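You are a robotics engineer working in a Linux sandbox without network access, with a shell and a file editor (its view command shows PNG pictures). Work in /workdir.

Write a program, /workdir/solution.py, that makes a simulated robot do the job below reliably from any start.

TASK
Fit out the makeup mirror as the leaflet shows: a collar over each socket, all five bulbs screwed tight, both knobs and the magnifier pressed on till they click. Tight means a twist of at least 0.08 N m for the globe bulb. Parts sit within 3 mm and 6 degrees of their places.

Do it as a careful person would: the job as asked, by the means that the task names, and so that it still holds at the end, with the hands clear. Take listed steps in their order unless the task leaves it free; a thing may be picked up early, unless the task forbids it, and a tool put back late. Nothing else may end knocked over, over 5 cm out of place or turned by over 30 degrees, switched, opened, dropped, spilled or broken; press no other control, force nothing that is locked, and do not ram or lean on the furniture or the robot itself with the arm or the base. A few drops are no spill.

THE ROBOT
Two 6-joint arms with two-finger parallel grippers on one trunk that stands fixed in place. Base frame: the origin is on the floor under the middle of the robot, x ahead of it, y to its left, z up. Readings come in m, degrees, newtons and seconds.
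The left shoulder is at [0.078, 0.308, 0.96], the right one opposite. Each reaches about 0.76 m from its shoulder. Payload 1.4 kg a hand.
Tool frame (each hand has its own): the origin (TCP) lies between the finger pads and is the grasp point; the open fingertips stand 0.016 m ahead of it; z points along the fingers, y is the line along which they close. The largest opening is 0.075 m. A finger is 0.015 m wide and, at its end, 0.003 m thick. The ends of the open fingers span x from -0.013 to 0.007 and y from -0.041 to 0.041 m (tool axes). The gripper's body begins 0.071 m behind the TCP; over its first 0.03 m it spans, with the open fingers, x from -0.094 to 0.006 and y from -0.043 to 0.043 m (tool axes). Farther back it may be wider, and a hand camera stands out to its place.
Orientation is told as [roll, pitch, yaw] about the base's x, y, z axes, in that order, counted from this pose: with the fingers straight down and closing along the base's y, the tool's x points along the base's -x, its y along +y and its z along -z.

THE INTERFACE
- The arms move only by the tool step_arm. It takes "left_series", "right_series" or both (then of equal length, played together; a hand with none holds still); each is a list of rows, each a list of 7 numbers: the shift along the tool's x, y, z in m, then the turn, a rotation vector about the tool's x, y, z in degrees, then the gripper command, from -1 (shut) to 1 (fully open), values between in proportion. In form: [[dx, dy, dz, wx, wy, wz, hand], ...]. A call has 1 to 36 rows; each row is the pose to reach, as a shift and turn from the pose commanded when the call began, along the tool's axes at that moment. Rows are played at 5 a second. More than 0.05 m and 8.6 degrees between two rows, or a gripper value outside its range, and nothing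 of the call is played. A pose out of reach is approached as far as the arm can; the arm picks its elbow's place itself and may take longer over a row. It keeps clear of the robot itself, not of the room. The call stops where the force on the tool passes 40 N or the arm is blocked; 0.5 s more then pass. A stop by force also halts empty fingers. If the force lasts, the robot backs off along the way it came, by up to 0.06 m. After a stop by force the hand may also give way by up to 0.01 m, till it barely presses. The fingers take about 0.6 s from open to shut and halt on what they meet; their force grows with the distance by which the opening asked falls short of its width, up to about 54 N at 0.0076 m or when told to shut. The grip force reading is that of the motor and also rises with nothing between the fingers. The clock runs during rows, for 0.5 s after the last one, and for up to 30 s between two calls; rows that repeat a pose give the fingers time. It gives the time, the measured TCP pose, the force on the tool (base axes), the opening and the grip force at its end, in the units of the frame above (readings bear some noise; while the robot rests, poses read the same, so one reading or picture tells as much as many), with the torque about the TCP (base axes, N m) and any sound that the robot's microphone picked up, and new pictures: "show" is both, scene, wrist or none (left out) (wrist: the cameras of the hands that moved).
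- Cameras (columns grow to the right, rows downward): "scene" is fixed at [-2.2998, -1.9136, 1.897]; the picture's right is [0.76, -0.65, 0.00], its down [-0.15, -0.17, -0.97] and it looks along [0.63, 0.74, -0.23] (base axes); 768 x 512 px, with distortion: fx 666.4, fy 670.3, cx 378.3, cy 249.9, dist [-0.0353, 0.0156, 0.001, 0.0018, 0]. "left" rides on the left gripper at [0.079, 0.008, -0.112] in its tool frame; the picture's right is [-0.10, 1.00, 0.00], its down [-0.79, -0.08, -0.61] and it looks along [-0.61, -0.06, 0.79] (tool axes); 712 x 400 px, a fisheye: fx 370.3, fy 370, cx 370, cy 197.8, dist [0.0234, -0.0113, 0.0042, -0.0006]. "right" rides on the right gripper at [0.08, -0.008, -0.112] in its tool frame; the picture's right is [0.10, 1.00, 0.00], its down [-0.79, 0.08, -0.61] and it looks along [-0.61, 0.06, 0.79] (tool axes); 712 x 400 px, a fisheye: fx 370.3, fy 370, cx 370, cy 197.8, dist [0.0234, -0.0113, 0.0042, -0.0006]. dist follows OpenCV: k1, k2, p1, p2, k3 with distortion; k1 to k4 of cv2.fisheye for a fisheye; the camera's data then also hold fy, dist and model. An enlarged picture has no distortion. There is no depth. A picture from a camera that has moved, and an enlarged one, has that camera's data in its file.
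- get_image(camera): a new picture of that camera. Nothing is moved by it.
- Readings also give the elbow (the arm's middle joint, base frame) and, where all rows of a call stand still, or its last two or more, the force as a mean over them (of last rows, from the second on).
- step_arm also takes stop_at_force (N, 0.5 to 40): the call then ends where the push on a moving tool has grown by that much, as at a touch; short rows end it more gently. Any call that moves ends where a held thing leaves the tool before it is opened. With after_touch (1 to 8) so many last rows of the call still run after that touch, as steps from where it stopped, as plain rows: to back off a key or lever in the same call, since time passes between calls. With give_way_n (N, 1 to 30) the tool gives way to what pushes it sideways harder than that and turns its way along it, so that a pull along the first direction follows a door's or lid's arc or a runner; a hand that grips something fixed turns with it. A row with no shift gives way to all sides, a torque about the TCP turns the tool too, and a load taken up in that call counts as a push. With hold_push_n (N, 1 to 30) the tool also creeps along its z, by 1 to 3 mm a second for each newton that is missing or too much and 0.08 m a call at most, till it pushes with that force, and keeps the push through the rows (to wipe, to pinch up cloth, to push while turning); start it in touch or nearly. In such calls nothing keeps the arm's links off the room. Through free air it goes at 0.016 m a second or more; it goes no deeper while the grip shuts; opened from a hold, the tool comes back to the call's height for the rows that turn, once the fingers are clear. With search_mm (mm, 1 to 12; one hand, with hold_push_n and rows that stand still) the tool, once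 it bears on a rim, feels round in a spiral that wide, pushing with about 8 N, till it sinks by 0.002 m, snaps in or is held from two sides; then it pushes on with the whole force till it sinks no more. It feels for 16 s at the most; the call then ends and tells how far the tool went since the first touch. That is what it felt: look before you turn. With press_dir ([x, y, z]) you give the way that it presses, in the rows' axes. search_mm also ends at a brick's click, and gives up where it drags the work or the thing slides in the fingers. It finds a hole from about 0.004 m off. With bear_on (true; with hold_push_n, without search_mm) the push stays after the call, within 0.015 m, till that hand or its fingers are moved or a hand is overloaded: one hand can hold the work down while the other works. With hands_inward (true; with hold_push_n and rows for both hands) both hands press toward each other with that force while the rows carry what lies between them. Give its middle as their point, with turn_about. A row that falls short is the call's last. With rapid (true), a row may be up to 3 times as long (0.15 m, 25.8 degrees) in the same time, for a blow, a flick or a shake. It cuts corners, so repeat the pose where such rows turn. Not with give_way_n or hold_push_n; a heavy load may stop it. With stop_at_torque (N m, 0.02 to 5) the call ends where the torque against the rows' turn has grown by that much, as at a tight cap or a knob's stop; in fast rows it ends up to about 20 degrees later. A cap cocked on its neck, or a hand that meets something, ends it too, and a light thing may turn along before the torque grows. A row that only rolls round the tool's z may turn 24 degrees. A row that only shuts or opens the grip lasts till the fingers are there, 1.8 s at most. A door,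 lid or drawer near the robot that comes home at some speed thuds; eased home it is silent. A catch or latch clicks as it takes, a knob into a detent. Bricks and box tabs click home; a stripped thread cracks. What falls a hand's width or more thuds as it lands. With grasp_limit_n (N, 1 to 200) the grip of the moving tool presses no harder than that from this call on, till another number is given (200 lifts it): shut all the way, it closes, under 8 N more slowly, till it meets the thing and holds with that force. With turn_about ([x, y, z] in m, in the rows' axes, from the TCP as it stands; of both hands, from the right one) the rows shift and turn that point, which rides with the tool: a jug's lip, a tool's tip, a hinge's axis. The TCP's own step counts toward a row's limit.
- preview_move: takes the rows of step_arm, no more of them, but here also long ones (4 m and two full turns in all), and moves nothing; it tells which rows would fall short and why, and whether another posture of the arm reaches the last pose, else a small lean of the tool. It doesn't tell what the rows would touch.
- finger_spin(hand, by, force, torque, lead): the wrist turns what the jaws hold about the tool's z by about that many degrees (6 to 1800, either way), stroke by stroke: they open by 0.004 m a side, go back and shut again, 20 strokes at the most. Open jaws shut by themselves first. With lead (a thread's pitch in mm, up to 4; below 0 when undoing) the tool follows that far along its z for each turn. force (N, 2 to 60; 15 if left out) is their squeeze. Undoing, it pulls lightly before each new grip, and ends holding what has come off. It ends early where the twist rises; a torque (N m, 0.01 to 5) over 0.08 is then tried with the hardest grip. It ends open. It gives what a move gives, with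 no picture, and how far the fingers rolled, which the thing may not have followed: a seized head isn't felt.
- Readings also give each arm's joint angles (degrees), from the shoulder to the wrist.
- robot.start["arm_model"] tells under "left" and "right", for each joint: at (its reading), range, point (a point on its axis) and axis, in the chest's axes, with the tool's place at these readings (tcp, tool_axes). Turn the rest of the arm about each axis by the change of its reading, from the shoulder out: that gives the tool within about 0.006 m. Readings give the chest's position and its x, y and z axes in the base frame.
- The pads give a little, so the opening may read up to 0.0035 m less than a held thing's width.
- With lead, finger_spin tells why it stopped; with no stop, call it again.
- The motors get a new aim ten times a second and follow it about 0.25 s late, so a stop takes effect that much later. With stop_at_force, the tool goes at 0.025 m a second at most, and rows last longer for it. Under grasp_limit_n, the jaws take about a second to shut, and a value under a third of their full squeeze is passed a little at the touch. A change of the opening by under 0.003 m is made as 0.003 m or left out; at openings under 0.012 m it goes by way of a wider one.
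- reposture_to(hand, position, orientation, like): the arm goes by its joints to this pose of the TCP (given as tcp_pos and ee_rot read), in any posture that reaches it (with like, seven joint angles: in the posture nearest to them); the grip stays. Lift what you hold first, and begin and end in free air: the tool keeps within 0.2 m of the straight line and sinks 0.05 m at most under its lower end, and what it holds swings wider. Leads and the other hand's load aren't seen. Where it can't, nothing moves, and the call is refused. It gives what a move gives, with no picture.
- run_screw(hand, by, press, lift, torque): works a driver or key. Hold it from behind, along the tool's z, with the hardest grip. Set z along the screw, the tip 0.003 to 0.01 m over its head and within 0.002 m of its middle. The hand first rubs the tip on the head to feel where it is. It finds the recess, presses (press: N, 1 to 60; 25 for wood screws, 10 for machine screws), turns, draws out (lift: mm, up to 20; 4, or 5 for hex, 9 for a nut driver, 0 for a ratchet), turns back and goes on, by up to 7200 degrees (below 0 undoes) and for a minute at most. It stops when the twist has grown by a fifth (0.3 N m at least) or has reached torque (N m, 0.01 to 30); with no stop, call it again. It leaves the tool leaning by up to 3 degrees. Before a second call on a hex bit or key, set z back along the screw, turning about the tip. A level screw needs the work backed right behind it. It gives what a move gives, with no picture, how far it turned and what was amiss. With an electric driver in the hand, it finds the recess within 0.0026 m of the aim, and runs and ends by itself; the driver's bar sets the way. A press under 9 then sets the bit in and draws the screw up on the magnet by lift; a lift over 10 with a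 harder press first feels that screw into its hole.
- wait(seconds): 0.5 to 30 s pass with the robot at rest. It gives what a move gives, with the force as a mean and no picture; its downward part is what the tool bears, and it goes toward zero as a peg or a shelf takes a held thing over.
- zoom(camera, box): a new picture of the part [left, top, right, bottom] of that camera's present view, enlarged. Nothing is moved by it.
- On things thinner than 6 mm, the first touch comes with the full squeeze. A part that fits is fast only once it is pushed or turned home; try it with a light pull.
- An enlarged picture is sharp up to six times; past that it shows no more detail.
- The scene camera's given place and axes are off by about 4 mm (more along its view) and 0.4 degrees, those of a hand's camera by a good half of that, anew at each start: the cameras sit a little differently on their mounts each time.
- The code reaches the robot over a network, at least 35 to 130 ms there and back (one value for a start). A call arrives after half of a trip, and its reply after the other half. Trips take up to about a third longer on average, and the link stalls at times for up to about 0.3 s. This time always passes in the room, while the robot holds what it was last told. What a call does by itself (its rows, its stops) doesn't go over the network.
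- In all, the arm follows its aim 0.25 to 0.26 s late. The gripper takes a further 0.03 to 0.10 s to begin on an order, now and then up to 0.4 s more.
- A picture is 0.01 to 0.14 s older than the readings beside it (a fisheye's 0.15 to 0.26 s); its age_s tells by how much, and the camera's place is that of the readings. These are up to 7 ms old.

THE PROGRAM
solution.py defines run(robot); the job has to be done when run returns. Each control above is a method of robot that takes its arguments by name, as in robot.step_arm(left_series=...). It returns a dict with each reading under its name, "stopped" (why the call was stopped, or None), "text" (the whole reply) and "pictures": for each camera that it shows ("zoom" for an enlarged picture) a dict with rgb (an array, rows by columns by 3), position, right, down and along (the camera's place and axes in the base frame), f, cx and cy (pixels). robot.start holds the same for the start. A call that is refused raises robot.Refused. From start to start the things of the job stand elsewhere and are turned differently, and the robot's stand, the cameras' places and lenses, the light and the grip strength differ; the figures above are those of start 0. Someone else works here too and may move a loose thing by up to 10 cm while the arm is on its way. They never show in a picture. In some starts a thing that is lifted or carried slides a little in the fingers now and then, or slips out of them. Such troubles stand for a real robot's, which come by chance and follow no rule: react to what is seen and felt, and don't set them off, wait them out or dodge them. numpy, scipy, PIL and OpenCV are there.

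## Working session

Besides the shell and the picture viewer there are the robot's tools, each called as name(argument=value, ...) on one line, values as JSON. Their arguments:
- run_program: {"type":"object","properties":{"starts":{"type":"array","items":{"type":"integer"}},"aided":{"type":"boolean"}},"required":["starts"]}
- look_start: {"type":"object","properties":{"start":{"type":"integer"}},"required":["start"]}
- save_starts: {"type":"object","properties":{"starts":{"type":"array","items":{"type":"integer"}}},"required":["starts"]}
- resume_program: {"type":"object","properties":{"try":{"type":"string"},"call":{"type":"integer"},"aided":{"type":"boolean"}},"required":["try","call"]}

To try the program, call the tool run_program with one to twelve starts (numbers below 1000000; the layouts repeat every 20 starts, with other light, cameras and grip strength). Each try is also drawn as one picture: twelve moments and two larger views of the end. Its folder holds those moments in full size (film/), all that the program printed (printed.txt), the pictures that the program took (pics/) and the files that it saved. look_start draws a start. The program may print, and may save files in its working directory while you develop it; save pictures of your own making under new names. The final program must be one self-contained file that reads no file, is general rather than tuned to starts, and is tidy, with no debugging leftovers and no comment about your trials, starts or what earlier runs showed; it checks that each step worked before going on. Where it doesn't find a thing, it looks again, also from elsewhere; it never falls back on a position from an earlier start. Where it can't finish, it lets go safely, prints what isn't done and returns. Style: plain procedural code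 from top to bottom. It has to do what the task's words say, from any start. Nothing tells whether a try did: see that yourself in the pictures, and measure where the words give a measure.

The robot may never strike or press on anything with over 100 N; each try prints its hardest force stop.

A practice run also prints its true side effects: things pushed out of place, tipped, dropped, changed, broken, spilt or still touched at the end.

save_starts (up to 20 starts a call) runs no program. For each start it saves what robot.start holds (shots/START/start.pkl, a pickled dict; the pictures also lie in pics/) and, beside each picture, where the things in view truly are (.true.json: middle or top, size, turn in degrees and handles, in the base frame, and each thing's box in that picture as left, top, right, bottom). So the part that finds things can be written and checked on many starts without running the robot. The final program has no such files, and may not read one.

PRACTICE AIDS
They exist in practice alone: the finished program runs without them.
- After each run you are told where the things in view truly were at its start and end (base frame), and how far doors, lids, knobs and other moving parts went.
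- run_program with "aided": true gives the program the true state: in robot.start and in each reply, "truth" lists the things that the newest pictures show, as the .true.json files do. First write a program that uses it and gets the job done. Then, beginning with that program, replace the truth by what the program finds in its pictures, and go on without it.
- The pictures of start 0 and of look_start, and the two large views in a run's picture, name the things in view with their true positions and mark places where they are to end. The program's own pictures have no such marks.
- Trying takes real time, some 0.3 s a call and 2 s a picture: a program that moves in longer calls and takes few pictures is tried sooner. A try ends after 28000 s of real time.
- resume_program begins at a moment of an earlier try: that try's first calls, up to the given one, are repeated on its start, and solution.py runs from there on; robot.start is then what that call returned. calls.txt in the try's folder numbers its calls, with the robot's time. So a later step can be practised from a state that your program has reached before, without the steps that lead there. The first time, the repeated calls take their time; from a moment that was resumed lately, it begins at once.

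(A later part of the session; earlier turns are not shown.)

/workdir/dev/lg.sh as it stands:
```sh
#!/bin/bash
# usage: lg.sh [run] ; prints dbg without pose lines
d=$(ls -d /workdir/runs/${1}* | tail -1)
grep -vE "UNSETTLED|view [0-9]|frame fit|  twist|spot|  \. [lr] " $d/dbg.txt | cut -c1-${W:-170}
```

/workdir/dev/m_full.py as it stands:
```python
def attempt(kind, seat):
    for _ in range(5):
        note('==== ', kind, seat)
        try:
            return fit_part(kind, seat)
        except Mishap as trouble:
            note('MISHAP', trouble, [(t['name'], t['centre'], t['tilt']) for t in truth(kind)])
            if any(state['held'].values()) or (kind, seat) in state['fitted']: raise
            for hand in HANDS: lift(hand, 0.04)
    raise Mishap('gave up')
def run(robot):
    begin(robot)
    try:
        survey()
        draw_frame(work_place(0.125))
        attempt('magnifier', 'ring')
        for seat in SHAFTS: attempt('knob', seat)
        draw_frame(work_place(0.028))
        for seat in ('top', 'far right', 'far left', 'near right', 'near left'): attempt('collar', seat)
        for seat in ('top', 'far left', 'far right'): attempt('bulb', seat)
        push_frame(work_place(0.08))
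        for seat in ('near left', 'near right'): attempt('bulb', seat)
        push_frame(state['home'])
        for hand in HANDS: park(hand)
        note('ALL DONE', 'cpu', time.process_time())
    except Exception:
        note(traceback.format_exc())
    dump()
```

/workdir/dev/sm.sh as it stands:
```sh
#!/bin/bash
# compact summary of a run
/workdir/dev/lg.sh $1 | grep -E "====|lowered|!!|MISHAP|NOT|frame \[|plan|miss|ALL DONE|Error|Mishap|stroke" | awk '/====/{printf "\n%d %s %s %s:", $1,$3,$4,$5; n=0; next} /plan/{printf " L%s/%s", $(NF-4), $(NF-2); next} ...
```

```bash
cd /workdir; for s in 0 1 4 5 6 7; do echo "== $s"; dev/sm.sh 023_start$s | cut -c1-260; done
```

```text
== 0
 F0.569,-0.020,-0.0
73 magnifier ring : L28/0mmmm [1.8 -0.6 31.9] [1.8 -0.7 31.8]mmmmmm [0.3 -0.2 29.0]m snap
163 knob left shaft: L20/0mmmmmmmm [0.5 0.3 30.8]mmmm snap
257 knob right shaft: L20/0mmmm [0.7 0.1 29.8]m snap F0.474,-0.019,0.07
351 collar top : L37/0mmmm [0.9 -0.4 36.2]
389 collar far right: L37/0mmmmmm [0.4 -0.3 36.3]
434 collar far left: L30/0mmmmm [0.8 -0.8 35.0]
475 collar near right: L30/0mmmm [1.3 -1.0 35.4]
512 collar near left: L30/0mm [1.2 -0.1 33.7]
542 bulb top : L40/0mmmmmm [1.2 -1.8 39.8] [1.3 -0.6 39.4]m [-0.2 -0.7 36.7] T16 T17
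843 bulb far left: L37/0mmmmm [0.5 -0.1 36.1] T16 T17
1129 bulb far right: L30/0mmmmmmmm [0.7 0.2 37.8] T16 T17 F0.530,-0.019,-0.6
1449 bulb near left: L30/0mmmmmmm [-0.6 -0.7 37.1] T15 T16
1735 bulb near right: L30/0mmmmmmm [0.5 -0.1 39.9] [0.3 -0.2 39.4]mmmmmm [0.4 -0.2 36.1] T16 T17 F0.647,-0.016,-2.8 <ALL DONE cpu 100.9>
== 1
 F0.574,-0.019,-0.4
71 magnifier ring : L28/0mmm [0.3 -0.4 28.8]m snap
133 knob left shaft: L20/0mmmm [0.6 0.2 30.1]m snap
199 knob right shaft: L20/0mmmm [0.5 0.5 30.5]m snap F0.476,-0.019,-0.0
290 collar top : L37/0mmmm [0.5 -1.0 37.2]
328 collar far right: L40/0mmmmmm [1.2 -1.5 40.0] [1.1 -1.5 39.9]mm [-0.1 -0.7 35.1]
385 collar far left: L30/0mmmmm [1.1 -0.7 35.5]
425 collar near right: L30/0 <MISHAP the collar is not where it was seen [('bulb collar', [0.584, -0.014, 0.781], 0), ('bulb collar', [0.518>
439 collar near right: L30/0mmmmmmmmmm [1.4 -2.5 39.2] [2.3 -2.7 38.4]
499 collar near left: L30/0m <MISHAP the collar is not seen in the fingers [('bulb collar', [0.584, -0.014, 0.781], 0), ('bulb collar', [0.5> <se Mishap(f'the {kind} is not seen in the fingers')> <th>.Mishap: the collar is not seen in the fingers>
== 4
 F0.579,-0.018,-1.3
74 magnifier ring : L28/0mmmmmmm [0.1 -0.2 29.2]m snap
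149 knob left shaft: L20/0mmmm [0.4 0.3 30.7]m snap
216 knob right shaft: L20/0mm <MISHAP the knob is not seen between the fingers [('dimmer knob', [0.452, 0.023, 0.783], 0), ('dimmer knob', [0>
243 knob right shaft: L20/0 <MISHAP the knob is not where it was seen [('dimmer knob', [0.452, 0.023, 0.783], 0), ('dimmer knob', [0.47, -0>
261 knob right shaft: L20/0mmm [0.5 0.4 30.5]mmm snap F0.482,-0.020,-1.3
356 collar top : L37/0mm [1.0 -0.5 37.6]
389 collar far right: L37/0mmmm [0.1 -1.7 39.6] [-0.3 -1.1 32.5]
428 collar far left: L30/0mm [1.0 -0.3 36.1]
459 collar near right: L30/0mm [0.4 -0.6 34.9]
489 collar near left: L30/0mm <MISHAP the collar is not seen in the fingers [('bulb collar', [0.592, -0.024, 0.781], 0), ('bulb collar', [0.5> <se Mishap(f'the {kind} is not seen in the fingers')> <th>.Mishap: the collar is not seen in the fingers>
== 5
 F0.570,-0.022,0.22
72 magnifier ring : L28/0mmm [0.4 -0.1 28.6]m snap
135 knob left shaft: L20/0mmmmmmmm [-0.7 -3.0 37.5] [-0.8 -2.9 37.5]mmmm [0.3 0.2 30.9]m snap
232 knob right shaft: L20/0mmmmmm [0.5 -0.3 32.1]mmmm snap F0.473,-0.020,0.18
338 collar top : L37/0mm [0.5 -0.6 36.6]
370 collar far right: L37/0m <   !! ['stopped in row 7 (left hand): the held thing left the tool; the commanded pose is > <MISHAP the collar is not seen in the fingers [('bulb collar', [0.584, -0.02, 0.781], 0), ('bulb collar', [0.47> <se Mishap(f'the {kind} i
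== 6
 F0.557,-0.021,0.40
78 magnifier ring : L25/0mmmmmm [0.2 -0.4 30.7]m snap
151 knob left shaft: L20/0mmmmm [0.3 0.5 30.0]m snap
224 knob right shaft: L20/0 <MISHAP the knob is not where it was seen [('dimmer knob', [0.444, 0.014, 0.783], 0), ('dimmer knob', [0.623, ->
243 knob right shaft: L30/0mmm [0.4 -0.2 31.3]m snap F0.459,-0.019,0.41
338 collar top : L32/0mmm [0.8 -1.2 35.5]
376 collar far right: L35/0mmm [0.2 -0.8 34.7]
413 collar far left: L30/0mm [0.7 -0.9 36.0]
447 collar near right: L30/0mm [0.5 -1.3 36.9]
479 collar near left: L30/0mmmmmm [0.6 -1.0 34.7]
525 bulb top : L37/0mmm [0.4 -0.3 36.3] T16 T17
816 bulb far left: L37/0mmmm [0.6 -0.1 36.5] T15 T16
1098 bulb far right: L30/0mmmmmmmm [0.3 0.1 36.0] T16 T17 F0.515,-0.019,0.82
1431 bulb near left: L30/0mmm [-0.5 -1.1 36.9] T15 T16
1716 bulb near right: L30/0mmmmm [0.4 -0.2 36.4] T15 T16 F0.634,-0.007,-2.0 <ALL DONE cpu 91.13>
== 7
 F0.557,-0.018,-0.5
76 magnifier ring : L25/0mmmmmm [0.2 -0.5 28.7]m snap
147 knob left shaft: L20/0mmmmmmmm [0.6 -0.1 29.8]m snap
229 knob right shaft: L20/0mmmmmmmm [1.0 0.5 34.7]m snap F0.460,-0.021,-0.3
338 collar top : L35/0mmmmmmm [0.5 -1.0 35.8]
387 collar far right: L35/0mmmmm [0.3 -0.4 35.3]
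429 collar far left: L30/0mm [0.8 -1.5 35.7]
461 collar near right: L30/0 <MISHAP the collar is not where it was seen [('bulb collar', [0.585, -0.016, 0.781], 0), ('bulb collar', [0.518>
476 collar near right: L30/0mmmmmmmm [1.5 -1.3 33.4]
528 collar near left: L30/0mm [0.6 -0.1 33.7]
560 bulb top : L35/0mmm [-0.1 0.3 37.6] T16 T17
841 bulb far left: L35/0mmmmmmm [0.8 0.4 36.0] T15 T16
1123 bulb far right: L30/0mmmm [0.4 0.1 36.5] T15 T16 F0.512,-0.021,-2.0
1425 bulb near left: L30/0mmmmmmmm [0.2 -0.8 40.5] [-0.3 -0.9 40.3]mmmmmm [-1.1 -2.5 38.8] T15 T16
1742 bulb near right: L30/0mmmmmm [0.3 -0.4 35.9] T15 T16 F0.634,-0.011,-1.1 <ALL DONE cpu 94.67>
```

```bash
cd /workdir; wc -l dev/src/*.py dev/m_full.py; ls runs | tail -12
```

```text
  146 dev/src/00_head.py
  175 dev/src/10_arm.py
  151 dev/src/20_see.py
  135 dev/src/30_frame.py
  175 dev/src/35_parts.py
  116 dev/src/40_move.py
  210 dev/src/50_handle.py
   81 dev/src/60_shift.py
   20 dev/src/80_start.py
   55 dev/src/90_dbg.py
   28 dev/m_full.py
 1292 total
019_start1
020_start1
021_start1
021_start2
021_start3
022_start1
023_start0
023_start1
023_start4
023_start5
023_start6
023_start7
```

```bash
cd /workdir; cat dev/src/00_head.py dev/src/10_arm.py
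```

```text
"""Fit out the makeup mirror in the leaflet's order: magnifier, knobs, collars, bulbs.

The arms are soft and their readings are off, so every fine move is checked with a hand camera:
outlines of the known shapes are fitted to the picture, and a Kalman filter keeps the arms' pose
errors and the frame's place. The far sockets are out of reach, so the frame is drawn nearer for
the work and pushed back at the end. Lengths are in metres, in the base frame.
"""
import cv2
import numpy as np
from scipy.ndimage import map_coordinates
from scipy.spatial.transform import Rotation

MM = 0.001
DEG = np.pi / 180
UP = np.array([0.0, 0.0, 1.0])
HANDS = ('left', 'right')
SIDE = {'left': 1, 'right': -1}

# The robot.
JOINTS = [0, 1, 3, 4, 5, 6]
STIFFNESS = np.array([80.0, 80.0, 80.0, 10.0, 10.0, 10.0])
FRICTION_LAG = np.array([0.2, 0.65, 0.3, 0.35, 0.3, 0.35]) * DEG
FINGERS_DOWN = np.diag([-1.0, 1.0, -1.0])
FULL_OPENING = 0.075
FISHEYE_SHIFT = (-0.7, -0.55)  # pixels by which a whole picture is out of register with an enlarged one
FINGER_TIP = MM * np.array([(-18.8, 0, 0), (-4, 0, 16), (5.1, 0.6, 16.6), (5.1, 3.2, 16.6), (7, 4.9, 0)])

# The frame in its own axes: origin under its middle, x towards the single far socket.
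DESK_TOP = 0.740
MAT_TOP = 0.748
SLAB_HALF = np.array([0.145, 0.125])
SLAB_TOP = 0.026
SLAB_BEVEL = 0.0065
SOCKET_TOP = 0.042
SOCKETS = {'near left': (-0.060, 0.098), 'far left': (0.050, 0.098), 'top': (0.117, 0.0),
           'far right': (0.050, -0.098), 'near right': (-0.060, -0.098)}
SHAFTS = {'left shaft': (-0.120, 0.040), 'right shaft': (-0.120, -0.040)}
SEATS = {**SOCKETS, **SHAFTS, 'ring': (-0.052, -0.030)}
RING_TOP = 0.0328

# Heights of a part's foot over the frame's underside: where it meets its seat, where it comes to
# rest there without force, and where it is home.
MOUTH = {'magnifier': RING_TOP, 'knob': 0.038, 'collar': SOCKET_TOP, 'bulb': SOCKET_TOP}
RESTING = {'magnifier': 0.0286, 'knob': 0.027, 'collar': SLAB_TOP, 'bulb': 0.0364}
SEATED = {'magnifier': 0.0274, 'knob': 0.0258, 'collar': SLAB_TOP, 'bulb': 0.0283}

# Round shapes as (radius, height) corners of their convex profiles, from the foot up.
GLOBE_RADIUS = 0.021
GLOBE_HEIGHT = 0.039
PROFILES = {
    'socket': MM * np.array([(11, 0), (11, 15), (10, 16)]),
    'collar': MM * np.array([(18.6, 0), (19, 0.4), (19, 14), (18.1, 14.9)]),
    'magnifier': MM * np.array([(24.1, 0), (25, 0.9), (25, 15.9), (24.75, 16.5), (24.2, 16.7)]),
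    'knob': MM * np.array([(12.2, 0), (12.2, 16.2), (11.55, 17.7), (10, 18.4)]),
    'bulb': np.array([(GLOBE_RADIUS * np.cos(a), GLOBE_HEIGHT + GLOBE_RADIUS * np.sin(a))
                      for a in np.linspace(-85, 85, 24) * DEG]),
    'neck': MM * np.array([(11, 14), (11, 22)]),
    'stem': MM * np.array([(6.4, 2.8), (6.9, 3.3), (6.9, 14)]),
}

# Mixes of red, green and blue in which a thing stands out from what lies round it.
DARK = np.array([-1.0, -1.0, -1.0]) / 3
PALE = np.array([0.5, 0.0, 0.5])
BRASS = np.array([1.0, 0.0, -1.0])
PINK = np.array([1.0, -1.0, 0.0])
TINTS = {'socket': DARK, 'collar': BRASS, 'magnifier': PINK, 'knob': DARK, 'bulb': PALE}
INLAYS = {'collar': (0.0127, 0.0149, DARK), 'magnifier': (0.022, 0.0172, -PINK), 'knob': (0.00917, 0.0184, BRASS)}
COLOUR_SPOTS = {'collar': (0.0155, 0.015), 'magnifier': (0.012, 0.017), 'knob': (0.004, 0.018), 'bulb': (0.010, 0.045)}
BULB_STAND = 0.006

# How each part is handled: its hand, the fingers' least lean, their squeeze, and a point of the tool
# that is put on the part's axis at some height above the foot.
HAND_FOR = {'magnifier': 'left', 'knob': 'right', 'collar': 'left', 'bulb': 'right'}
LEAN = {'magnifier': 25 * DEG, 'knob': 20 * DEG, 'collar': 30 * DEG, 'bulb': 30 * DEG}
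SQUEEZE = {'magnifier': 40, 'knob': 40, 'collar': 25, 'bulb': 30}
TIP = MM * np.array([0.5, 0.0, 12.0])
GRIP = {'magnifier': (TIP, 0.0145), 'knob': (TIP, 0.012), 'collar': (TIP, 0.0105),
        'bulb': (MM * np.array([-3.0, 0.0, 3.0]), GLOBE_HEIGHT)}
JAW_ROOM = 0.014
PRESS_POINT = MM * np.array([4.0, 0.0, 16.6])
PITCH = 0.0028
SWING = 35 * DEG  # half of a screwing stroke
TIGHT = 0.3  # N m; well over what is asked, well under what turns the frame

state = {}


class Mishap(Exception):
    """A step that did not work."""


# ---------------------------------------------------------------- geometry

def turn(vector):
    return cv2.Rodrigues(np.asarray(vector, float))[0]


def turn_vector(matrix):
    return Rotation.from_matrix(matrix).as_rotvec()


def unit(vector):
    return vector / np.linalg.norm(vector, axis=-1, keepdims=True)


def flat(vector):
    return np.array([vector[0], vector[1], 0.0])


def circle(radius, height, angles):
    return np.stack([radius * np.cos(angles), radius * np.sin(angles), np.full(len(angles), height)], 1)


def placed(pose, points):
    """Points given in the axes of a pose (position, rotation matrix)."""
    return np.asarray(points) @ pose[1].T + pose[0]


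def compose(outer, inner):
    return placed(outer, inner[0]), outer[1] @ inner[1]


def inverse(pose):
    return -pose[1].T @ pose[0], pose[1].T


def shifted(pose, vector):
    return pose[0] + vector, pose[1]


def loose(shift, angle):
    """The covariance of a twist that is about so large."""
    return np.diag(np.r_[np.ones(3) * shift, np.ones(3) * angle] + 1e-6) ** 2


def twist_between(start, goal):
    return np.r_[goal[0] - start[0], turn_vector(goal[1] @ start[1].T)]


def twisted(pose, twist, pivot=None):
    """The pose turned by twist[3:] about the pivot, or about its own origin, and shifted by twist[:3]."""
    pivot = pose[0] if pivot is None else pivot
    rotation = turn(twist[3:])
    return pivot + rotation @ (pose[0] - pivot) + twist[:3], rotation @ pose[1]


# ---------------------------------------------------------------- the arms

def arm_chain(start, hand):
    """The joints' points, axes and readings and the tool's pose in the posture of the arm's model."""
    model, chest = start['arm_model'][hand], np.array(start['chest position'])
    tool_axes = Rotation.from_matrix(np.array(model['tool_axes']).T).as_matrix()
    points, axes, angles, ranges = (np.array(model[key], float)[JOINTS] for key in ('point', 'axis', 'at', 'range'))
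    return {'points': chest + points, 'axes': unit(axes), 'angles': angles * DEG, 'ranges': ranges * DEG,
            'tool': (chest + model['tcp'], tool_axes)}


def forward(hand, angles):
    """The tool's pose as it would be read at these joint angles, and its Jacobian."""
    chain = state['chain'][hand]
    pose = (np.zeros(3), np.eye(3))
    points, axes = [], []
    for point, axis, angle in zip(chain['points'], chain['axes'], angles - chain['angles']):
        points.append(placed(pose, point))
        axes.append(pose[1] @ axis)
        rotation = turn(axis * angle)
        pose = compose(pose, (point - rotation @ point, rotation))
    tool = compose(pose, chain['tool'])
    return tool, np.vstack([np.cross(axes, tool[0] - np.array(points)).T, np.array(axes).T])


def arm_base(hand):
    return flat(state['chain'][hand]['points'][0])


def bearing(hand, position):
    away = flat(position) - arm_base(hand)
    return np.arctan2(away[1], away[0])


def solve_arm(hand, pose):
    """Joint angles for a pose as read, and whether the arm takes it with room to spare."""
    angles = np.array([-SIDE[hand] * bearing(hand, pose[0]), 45 * DEG, 70 * DEG, 45 * DEG, 90 * DEG, 0.0])
    for _ in range(25):
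        reached, jacobian = forward(hand, angles)
        miss = twist_between(reached, pose)
        if np.abs(miss).max() < 1e-5:
            break
        step = np.linalg.solve(jacobian.T @ jacobian + 1e-5 * np.eye(6), jacobian.T @ miss)
        angles = angles + step * min(1.0, 0.4 / np.abs(step).max())
        angles[2] = max(angles[2], 16 * DEG)
    low, high = state['chain'][hand]['ranges'].T
    inside = (angles > low + 3 * DEG).all() and (angles < high - 3 * DEG).all()
    return angles, bool(inside and angles[2] > 38 * DEG and np.abs(miss).max() < 1e-3)


def reading(hand, name):
    return np.array(state['readings'][f'{hand}_{name}'], float).squeeze()


def read_pose(hand):
    rotation = Rotation.from_euler('xyz', reading(hand, 'ee_rot'), degrees=True).as_matrix()
    return reading(hand, 'tcp_pos'), rotation @ FINGERS_DOWN


def error_model(hand, pose):
    """How the filter's state moves the true tool away from a pose as read (a twist about the TCP).

    Each arm has 15 entries: joint offsets, a shift and a turn at the tool, and a shift of its base.
    """
    jacobian = forward(hand, solve_arm(hand, pose)[0])[1]
    matrix = np.zeros((6, 33))
    first = 15 * HANDS.index(hand)
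    matrix[:, first:first + 15] = np.hstack([jacobian, np.kron(np.eye(2), pose[1]), np.eye(6, 3)])
    return matrix


def as_true(hand, pose):
    return twisted(pose, error_model(hand, pose) @ state['mean'], pose[0])


def as_read(hand, pose):
    guess = pose
    for _ in range(2):
        error = error_model(hand, guess) @ state['mean']
        guess = twisted(pose, -error, pose[0])
    return guess


def tool_pose(hand):
    """Where the tool truly is: the readings, corrected by the filter and by the latest picture."""
    pose = as_true(hand, read_pose(hand))
    return twisted(pose, state['seen offset'][hand], pose[0])


def leaning(hand, position, lean, swing=0.0):
    """A tool pose whose fingers lean away from the arm's base, swung about the vertical."""
    return np.array(position, float), turn(UP * (bearing(hand, position) + swing)) @ turn([0, -lean, 0]) @ FINGERS_DOWN


def outward(hand, pose):
    return unit(flat(pose[0]) - arm_base(hand))


def reachable(hand, pose):
    return solve_arm(hand, shifted(as_read(hand, pose), 0.006 * outward(hand, pose)))[1]


def loaded(hand, pose, force, point=None):
    """The command under which the springy arm, held at this pose, bears on a point with a force."""
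    angles = solve_arm(hand, pose)[0]
    unloaded, jacobian = forward(hand, angles)
    lever = np.zeros(3) if point is None else point - pose[0]
    bent = forward(hand, angles + jacobian.T @ np.r_[force, np.cross(lever, force)] / STIFFNESS)[0]
    return pose[0] + bent[0] - unloaded[0], bent[1] @ unloaded[1].T @ pose[1]


def call(control, **arguments):
    reply = getattr(state['robot'], control)(**arguments)
    state['readings'].update(reply)
    DBG['calls'] += 1  #dbg
    return reply


def led(hand, start, goal):
    """The two ends of a straight move, with each joint commanded ahead by what its friction holds back."""
    ends = [solve_arm(hand, pose)[0] for pose in (start, goal)]
    lead = state['lead'][hand] = np.clip(state['lead'][hand] + 2 * (ends[1] - ends[0]), -FRICTION_LAG, FRICTION_LAG)
    return [twisted(pose, forward(hand, angles)[1] @ lead) for pose, angles in zip((start, goal), ends)]


def play(paths, pace=0.03, rest=3, turn_pace=6 * DEG, **options):
    """Command each hand along its list of poses, at most `pace` a row, then let the arms settle."""
    rows = {hand: [] for hand in paths}
    for goals in zip(*paths.values()):
        legs = {hand: led(hand, state['command'][hand], goal) for hand, goal in zip(paths, goals)}
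        steps = {hand: twist_between(*leg) for hand, leg in legs.items()}
        count = 1 + int(max(max(np.linalg.norm(s[:3]) / pace, np.linalg.norm(s[3:]) / turn_pace) for s in steps.values()))
        for hand, goal in zip(paths, goals):
            rows[hand] += [twisted(legs[hand][0], steps[hand] * (i + 1) / count) for i in range(count)]
            state['command'][hand] = goal
    for hand in paths:
        rows[hand] += rows[hand][-1:] * rest
    texts = []
    for first in range(0, len(rows[hand]), 36):
        series = {}
        for hand in paths:
            part = [compose(inverse(state['sent'][hand]), pose) for pose in rows[hand][first:first + 36]]
            series[hand + '_series'] = [[*p.tolist(), *(turn_vector(r) / DEG).tolist(), state['jaws'][hand]] for p, r in part]
            state['sent'][hand] = rows[hand][first:first + 36][-1]
        reply = call('step_arm', **series, **options)
        texts.append(reply['text'])
        trace(reply, paths)  #dbg
        if reply['stopped'] or 'out of reach' in reply['text']:
            for hand in paths:
                state['command'][hand] = state['sent'][hand] = read_pose(hand)
                state['lead'][hand] = np.zeros(6)
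            break
    for hand in paths:
        held = state['held'][hand]
        if held and reading(hand, 'width') < 0.5 * width_of(held['kind']):
            state['held'][hand] = None
            raise Mishap(f"the {held['kind']} slipped out of the fingers")
    return '\n'.join(texts)


def set_jaws(openings, squeeze=200):
    """Open each hand's jaws to a width; a width of zero shuts them with the given squeeze."""
    for hand, opening in openings.items():
        state['jaws'][hand] = float(min(1.0, 2 * opening / FULL_OPENING - 1))
    return play({hand: [state['command'][hand]] for hand in openings}, grasp_limit_n=squeeze)


def drawn_in(hand, command):
    """A commanded pose, drawn towards the arm's base if it lies beyond reach."""
    for _ in range(25):
        if solve_arm(hand, command)[1]:
            break
        command = shifted(command, -0.004 * outward(hand, command))
    return command
```

```bash
cd /workdir; cat dev/src/20_see.py dev/src/30_frame.py
```

```text
# ---------------------------------------------------------------- pictures

def project(view, points):
    """Pixel places of points in the base frame."""
    picture, (position, axes) = view['picture'], view['camera']
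    x, y, z = np.moveaxis((np.asarray(points) - position) @ axes, -1, 0)
    if picture.get('model') == 'fisheye':
        radius = np.hypot(x, y) + 1e-12
        angle = np.arctan2(radius, z)
        scale = angle * np.polyval([*picture['dist'][::-1], 1.0], np.minimum(angle, 1.4) ** 2) / radius
    else:
        scale = 1 / np.maximum(z, 1e-3)
    return np.stack([picture['cx'] + picture['f'] * scale * x,
                     picture['cy'] + picture.get('fy', picture['f']) * scale * y], -1)


def sample(image, pixels, order=1, outside=0.0):
    return map_coordinates(image, [pixels[..., 1], pixels[..., 0]], order=order, cval=outside)


def paint_hull(mask, view, points):
    hull = cv2.convexHull(np.clip(project(view, points), -4000, 4000).round().astype(np.int32))
    cv2.fillConvexPoly(mask, hull, 1)


def gripper_mask(view):
    """The pixels that the fingers and the gripper's body may cover."""
    mask = np.zeros(view['image'].shape[:2], np.uint8)
    half = float(reading(view['hand'], 'width')) / 2
    finger = MM * np.array([(-8, -3, 19), (9, -3, 19), (-8, 6, 19), (9, 6, 19), (9, -3, -75), (-94, -3, -71),
                            (-94, 6, -71), (9, 25, -75), (-50, 25, -71), (12, 13, -20)])
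    body = MM * np.array([(x, y, z) for x in (-94, 9) for y in (-55, 55) for z in (-85, -64)])
    for corners in (finger + [0, half, 0], (finger + [0, half, 0]) * [1, -1, 1], body):
        edges = corners[:, None, None] + np.linspace(0, 1, 5)[:, None] * (corners[None] - corners[:, None])[:, :, None]
        paint_hull(mask, view, placed(view['tool'], edges.reshape(-1, 3)))
    return mask


def take_view(hand, box=None):
    """A picture of a hand's camera, or an enlarged part of it, with the best known camera pose."""
    if box is None:
        picture = call('get_image', camera=hand)['pictures'][hand]
        picture = dict(picture, cx=picture['cx'] + FISHEYE_SHIFT[0], cy=picture['cy'] + FISHEYE_SHIFT[1])
    else:
        picture = call('zoom', camera=hand, box=box)['pictures']['zoom']
    axes = Rotation.from_matrix(np.array([picture['right'], picture['down'], picture['along']]).T).as_matrix()
    mount = state['camera place'][hand] - state['mount error'][hand], read_pose(hand)[1].T @ axes
    tool = tool_pose(hand)
    image = cv2.GaussianBlur(picture['rgb'].astype(np.float32), (0, 0), 0.7 if box is None else 1.2)
    view = {'hand': hand, 'picture': picture, 'image': image * state['balance'][hand], 'mount': mount,
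            'tool': tool, 'camera': compose(tool, mount), 'scale': picture['f'] / 370}
    view['gripper'] = gripper_mask(view)
    if box is None:
        state['wide view'][hand] = view
    keep_view(view)  #dbg
    return view


def take_close_view(hand, point, radius):
    """An enlarged picture of a ball of this radius round a point."""
    wide = state['wide view'][hand]
    wide = dict(wide, camera=compose(tool_pose(hand), wide['mount']))
    half = min(wide['picture']['f'] * radius / np.linalg.norm(point - wide['camera'][0]), 190)
    middle = np.clip(project(wide, point), half, np.array(wide['image'].shape[1::-1]) - half)
    return take_view(hand, [int(v) for v in (*(middle - half), *(middle + half))])


# ---------------------------------------------------------------- fitting shapes to a picture

def solid(profile, grown=0.0):
    angles = np.linspace(0, 2 * np.pi, 64, endpoint=False)
    middle = profile[:, 1].mean()
    return np.vstack([circle(r + grown, z + grown * np.sign(z - middle), angles) for r, z in profile])


def silhouette(eye, profile, count):
    """Points on the outline of a round solid as seen from the eye, and the outline's directions."""
    points = solid(profile)
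    along = unit(points.mean(0) - eye)
    right = unit(np.cross(along, [0.01, 0.02, 1.0]))
    rays = points - eye
    plane = np.stack([rays @ right, rays @ np.cross(along, right)], 1) / (rays @ along)[:, None]
    order = cv2.convexHull((plane * 1e4).astype(np.float32), returnPoints=False)[:, 0]
    order = np.append(order, order[0])
    length = np.r_[0, np.cumsum(np.linalg.norm(np.diff(plane[order], axis=0), axis=1))]
    at = (np.arange(count) + 0.5) / count * length[-1]
    outline = np.stack([np.interp(at, length, points[order, k]) for k in range(3)], 1)
    return outline, unit(np.diff(points[order], axis=0))[np.searchsorted(length, at) - 1]


def edge(points, directions, tint, spread=1.0, hidden=None):
    """A piece of outline. Its tint falls off towards the left of its direction; None stands for any change."""
    return {'points': points, 'directions': directions, 'tint': tint, 'spread': spread, 'hidden': hidden}


def rim(radius, height, angles, tint, **options):
    """An arc that is seen from above, with the tint inside it."""
    return edge(circle(radius, height, angles), -circle(1.0, 0.0, angles + np.pi / 2), tint, **options)


def find_edge(view, pose, piece, reach):
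    """Search across a piece of outline: its points in view, their normals and the edges' pixels."""
    points = placed(pose, piece['points'])
    pixels = project(view, points)
    along = unit(project(view, points + 1e-4 * piece['directions'] @ pose[1].T) - pixels)
    normals = np.stack([along[:, 1], -along[:, 0]], 1)
    offsets = np.arange(-reach - 2, reach + 2.1, 0.5)
    lines = pixels[:, None] + offsets[:, None] * normals[:, None]
    hidden = np.zeros(view['image'].shape[:2], np.uint8) if piece['hidden'] is None else piece['hidden']
    shown = ~sample(hidden, lines, order=0, outside=1).any(1)
    colours = np.stack([sample(view['image'][..., k], lines) for k in range(3)], 2)
    change = colours[:, :-4] - colours[:, 4:]
    fall = np.sqrt((change ** 2).mean(2)) if piece['tint'] is None else change @ piece['tint']
    best = np.clip((fall * (1 - 0.3 * (offsets[2:-2] / reach) ** 2)).argmax(1), 1, fall.shape[1] - 2)
    before, peak, after = (fall[np.arange(len(best)), best + k] for k in (-1, 0, 1))
    offset = offsets[best + 2] + 0.25 * np.clip((before - after) / np.minimum(before - 2 * peak + after, -1e-6), -2, 2)
    found = (peak > 5) & (np.abs(offset) < reach - 0.4)
    if piece['tint'] is DARK:
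        offset = offset + 0.35
    return {'points': piece['points'][shown], 'normals': normals[shown], 'found': found[shown],
            'pixels': (pixels + offset[:, None] * normals)[shown], 'spread': np.full(shown.sum(), piece['spread'])}


def fit(view, outline, pose, covariance, pivot, reaches):
    """Move a model, within a prior on its twist about the pivot, till its outline meets the edges.

    Returns the pose, its twist and covariance, and the numbers of edge points matched and in view.
    """
    prior = np.linalg.inv(covariance)
    twist, moved = np.zeros(6), pose
    for reach in reaches:
        pieces = [find_edge(view, moved, piece, reach) for piece in outline(view, moved)]
        seen = {key: np.concatenate([piece[key] for piece in pieces]) for key in pieces[0]}
        for _ in range(4):
            points = placed(moved, seen['points'])
            pixels = project(view, points)
            miss = ((seen['pixels'] - pixels) * seen['normals']).sum(1)
            slope = np.stack([((project(view, points + 1e-5 * axis) - pixels) * seen['normals']).sum(1) / 1e-5
                              for axis in np.eye(3)], 1)
            jacobian = np.hstack([slope, np.cross(points - pivot - twist[:3], slope)])
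            spread = seen['spread'] * max(1.0, reach / 3)
            weight = seen['found'] / spread ** 2 / (1 + (miss / (0.6 * spread)) ** 2)
            information = prior + jacobian.T @ (jacobian * weight[:, None])
            twist = twist + np.linalg.solve(information, jacobian.T @ (weight * miss) - prior @ twist)
            moved = twisted(pose, twist, pivot)
    matched = seen['found'] & (np.abs(miss) < seen['spread'] * np.sqrt(view['scale']))
    keep_fit(view, pixels, matched, miss)  #dbg
    return {'pose': moved, 'twist': twist, 'covariance': np.linalg.inv(information),
            'matched': int(matched.sum()), 'shown': len(matched)}


# ---------------------------------------------------------------- finding the frame

def frame_pose():
    x, y, yaw = state['mean'][30:]
    return np.array([x, y, MAT_TOP]), turn(UP * yaw)


def seat_point(seat, height, frame=None):
    return placed(frame or frame_pose(), [*SEATS[seat], height])


def frame_solids():
    """What stands on the frame: kind and foot point in the frame's axes."""
    solids = [('socket', [*SEATS[seat], SLAB_TOP]) for seat in SOCKETS if ('collar', seat) not in state['fitted']]
    solids += [(kind, [*SEATS[seat], SEATED[kind]]) for kind, seat in state['fitted']]
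    return [(kind, np.array(foot)) for kind, foot in solids]


def held_mask(view):
    mask = view['gripper'].copy()
    held = state['held'][view['hand']]
    if held:
        profile = np.vstack([PROFILES[held['kind']], [0.008, 0.0]])
        paint_hull(mask, view, placed(compose(view['tool'], held['pose']), solid(profile, 0.003)))
    return mask


def frame_outline(view, pose):
    """The frame's edges as this view shows them, each with a mask of what hides it."""
    eye = placed(inverse(pose), view['camera'][0])
    hidden = held_mask(view)
    pieces = []
    around = np.linspace(0, 2 * np.pi, 24, endpoint=False)
    for kind, foot in sorted(frame_solids(), key=lambda item: np.linalg.norm(item[1] + UP * PROFILES[item[0]][-1, 1] - eye)):
        if kind != 'bulb':
            points, directions = silhouette(eye - foot, PROFILES[kind], 36)
            pieces.append(edge(points + foot, directions, TINTS[kind], 1.0 if kind == 'socket' else 2.5, hidden))
        if kind == 'collar':
            top = rim(0.011, SOCKET_TOP - MM, around, -BRASS, spread=1.5, hidden=hidden)
            pieces.append(dict(top, points=top['points'] + flat(foot)))
        hidden = hidden.copy()
        paint_hull(hidden, view, placed(pose, solid(PROFILES[kind], MM) + foot))
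    if ('magnifier', 'ring') not in state['fitted']:
        centre = flat(SEATS['ring'])
        facing = np.arctan2(*(eye - centre)[1::-1])
        for piece in (rim(0.0287, RING_TOP, facing + np.pi + np.linspace(-1.2, 1.2, 20), DARK, hidden=hidden),
                      rim(0.0262, RING_TOP, facing + np.linspace(-0.9, 0.9, 16), -DARK, hidden=hidden)):
            pieces.append(dict(piece, points=piece['points'] + centre))
    for axis, sign in ((0, 1), (0, -1), (1, 1), (1, -1)):
        outward = sign * np.eye(3)[axis]
        along = np.cross(outward, UP)
        near = eye @ outward > SLAB_HALF[axis]
        core = outward * (SLAB_HALF[axis] - SLAB_BEVEL) + UP * (SLAB_BEVEL if near else SLAB_TOP - SLAB_BEVEL)
        line = core + SLAB_BEVEL * unit(np.cross(eye - core, along))
        points = line + np.linspace(-1, 1, 30)[:, None] * (SLAB_HALF[1 - axis] - 0.015) * along
        pieces.append(edge(points, np.tile(along, (30, 1)), PALE, 4.0 if near else 1.5, hidden))
    return pieces


def guess_frame(view, covariance):
    """A coarse search for the frame: its white top against what lies beside it and stands on it."""
    pairs = []
    for axis, sign in ((0, 1), (0, -1), (1, 1), (1, -1)):
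        outward = sign * np.eye(3)[axis]
        near = placed(inverse(frame_pose()), view['camera'][0]) @ outward > SLAB_HALF[axis]
        for share in np.linspace(-0.9, 0.9, 8):
            border = outward * SLAB_HALF[axis] + np.cross(outward, UP) * share * SLAB_HALF[1 - axis]
            pairs.append((border - 0.008 * outward + UP * SLAB_TOP, border + 0.008 * outward + UP * SLAB_TOP * (not near)))
    for kind, foot in frame_solids():
        radius = PROFILES[kind][:, 0].max()
        if kind in ('socket', 'collar', 'knob'):
            pairs += [(foot + way * (radius + 0.007), foot + way * radius / 2 + UP * 0.008)
                      for way in circle(1.0, 0.0, np.linspace(0, 2 * np.pi, 8, endpoint=False))]
    points = placed(frame_pose(), pairs) - view['tool'][0]
    whiteness = cv2.GaussianBlur(np.log(view['image'].min(2) + 10), (0, 0), 1.5)
    hidden = held_mask(view)
    random = np.random.default_rng(0)
    best = np.zeros((1, 6))
    for count, shrink in ((12000, 1.0), (3000, 0.25), (2000, 0.1), (2000, 0.04)):
        twists = best[random.integers(len(best), size=count)] + shrink * random.multivariate_normal(np.zeros(6), covariance, count)
        turned = np.einsum('nij,pkj->npki', Rotation.from_rotvec(twists[:, 3:]).as_matrix(), points, optimize=True)
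        pixels = project(view, turned + twists[:, None, None, :3] + view['tool'][0])
        values = sample(whiteness, pixels, order=0)
        contrast = np.clip(values[..., 0] - values[..., 1], -0.1, 0.5)
        score = np.where(sample(hidden, pixels, order=0, outside=1).any(2), 0.2, contrast).sum(1)
        score -= 0.1 * np.einsum('ni,ij,nj->n', twists, np.linalg.inv(covariance), twists)
        best = twists[np.argsort(-score)[:15]]
    return best[0]


def loosen_frame(shift, angle):
    """Allow for the frame having moved by about so much."""
    state['covariance'][30:, 30:] += np.diag([shift, shift, angle]) ** 2


def match_frame(view):
    """Fit the frame to a view, and correct the filter and the view's camera pose by it."""
    hand, pivot, frame = view['hand'], view['tool'][0], frame_pose()
    model = -error_model(hand, read_pose(hand))
    model[:, 30:] = np.array([[1, 0, 0, 0, 0, 0], [0, 1, 0, 0, 0, 0], [*np.cross(UP, pivot - frame[0]), 0, 0, 1]]).T
    play_noise = loose(1.2 * MM, 0.2 * DEG)
    for shift, angle in ((2 * MM, 0.7 * DEG), (0.015, 5 * DEG), (0.06, 12 * DEG)):
        slack = model[:, 30:] @ np.diag([shift, shift, angle]) ** 2 @ model[:, 30:].T
        covariance = model @ state['covariance'] @ model.T + play_noise + slack
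        start = guess_frame(view, covariance) if np.trace(covariance[:3, :3]) > (6 * MM) ** 2 else np.zeros(6)
        result = fit(view, frame_outline, twisted(frame, start, pivot), covariance, pivot, (10, 6, 4, 3, 2))
        note('frame fit', hand, shift, result['matched'], result['shown'])  #dbg
        if result['matched'] > max(60, 0.55 * result['shown']):
            break
    else:
        return False
    found = result['pose']
    twist = np.r_[placed(found, placed(inverse(frame), pivot)) - pivot, turn_vector(found[1] @ frame[1].T)]
    twist -= state['seen offset'][hand]
    noise = result['covariance'] + play_noise
    if twist @ np.linalg.solve(model @ state['covariance'] @ model.T + noise, twist) > 30:
        loosen_frame(0.05, 10 * DEG)
    gain = state['covariance'] @ model.T @ np.linalg.inv(model @ state['covariance'] @ model.T + noise)
    state['mean'] = state['mean'] + gain @ twist
    state['covariance'] = state['covariance'] - gain @ model @ state['covariance']
    view['tool'] = compose(compose(frame_pose(), inverse(found)), view['tool'])
    view['camera'] = compose(view['tool'], view['mount'])
    expected = as_true(hand, read_pose(hand))
    state['seen offset'][hand] = np.r_[view['tool'][0] - expected[0], turn_vector(view['tool'][1] @ expected[1].T)]
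    note('  twist', twist[:3] / MM, twist[3:] / DEG, 'offset', state['seen offset'][hand][:3] / MM, 'frame', state['mean'][30:32], state['mean'][32] / DEG)  #dbg
    return True


def look(hand):
    """A picture of the hand's camera; where it shows the frame, the tool's true pose is taken from it."""
    view = take_view(hand)
    view['located'] = match_frame(view)
    return view
```

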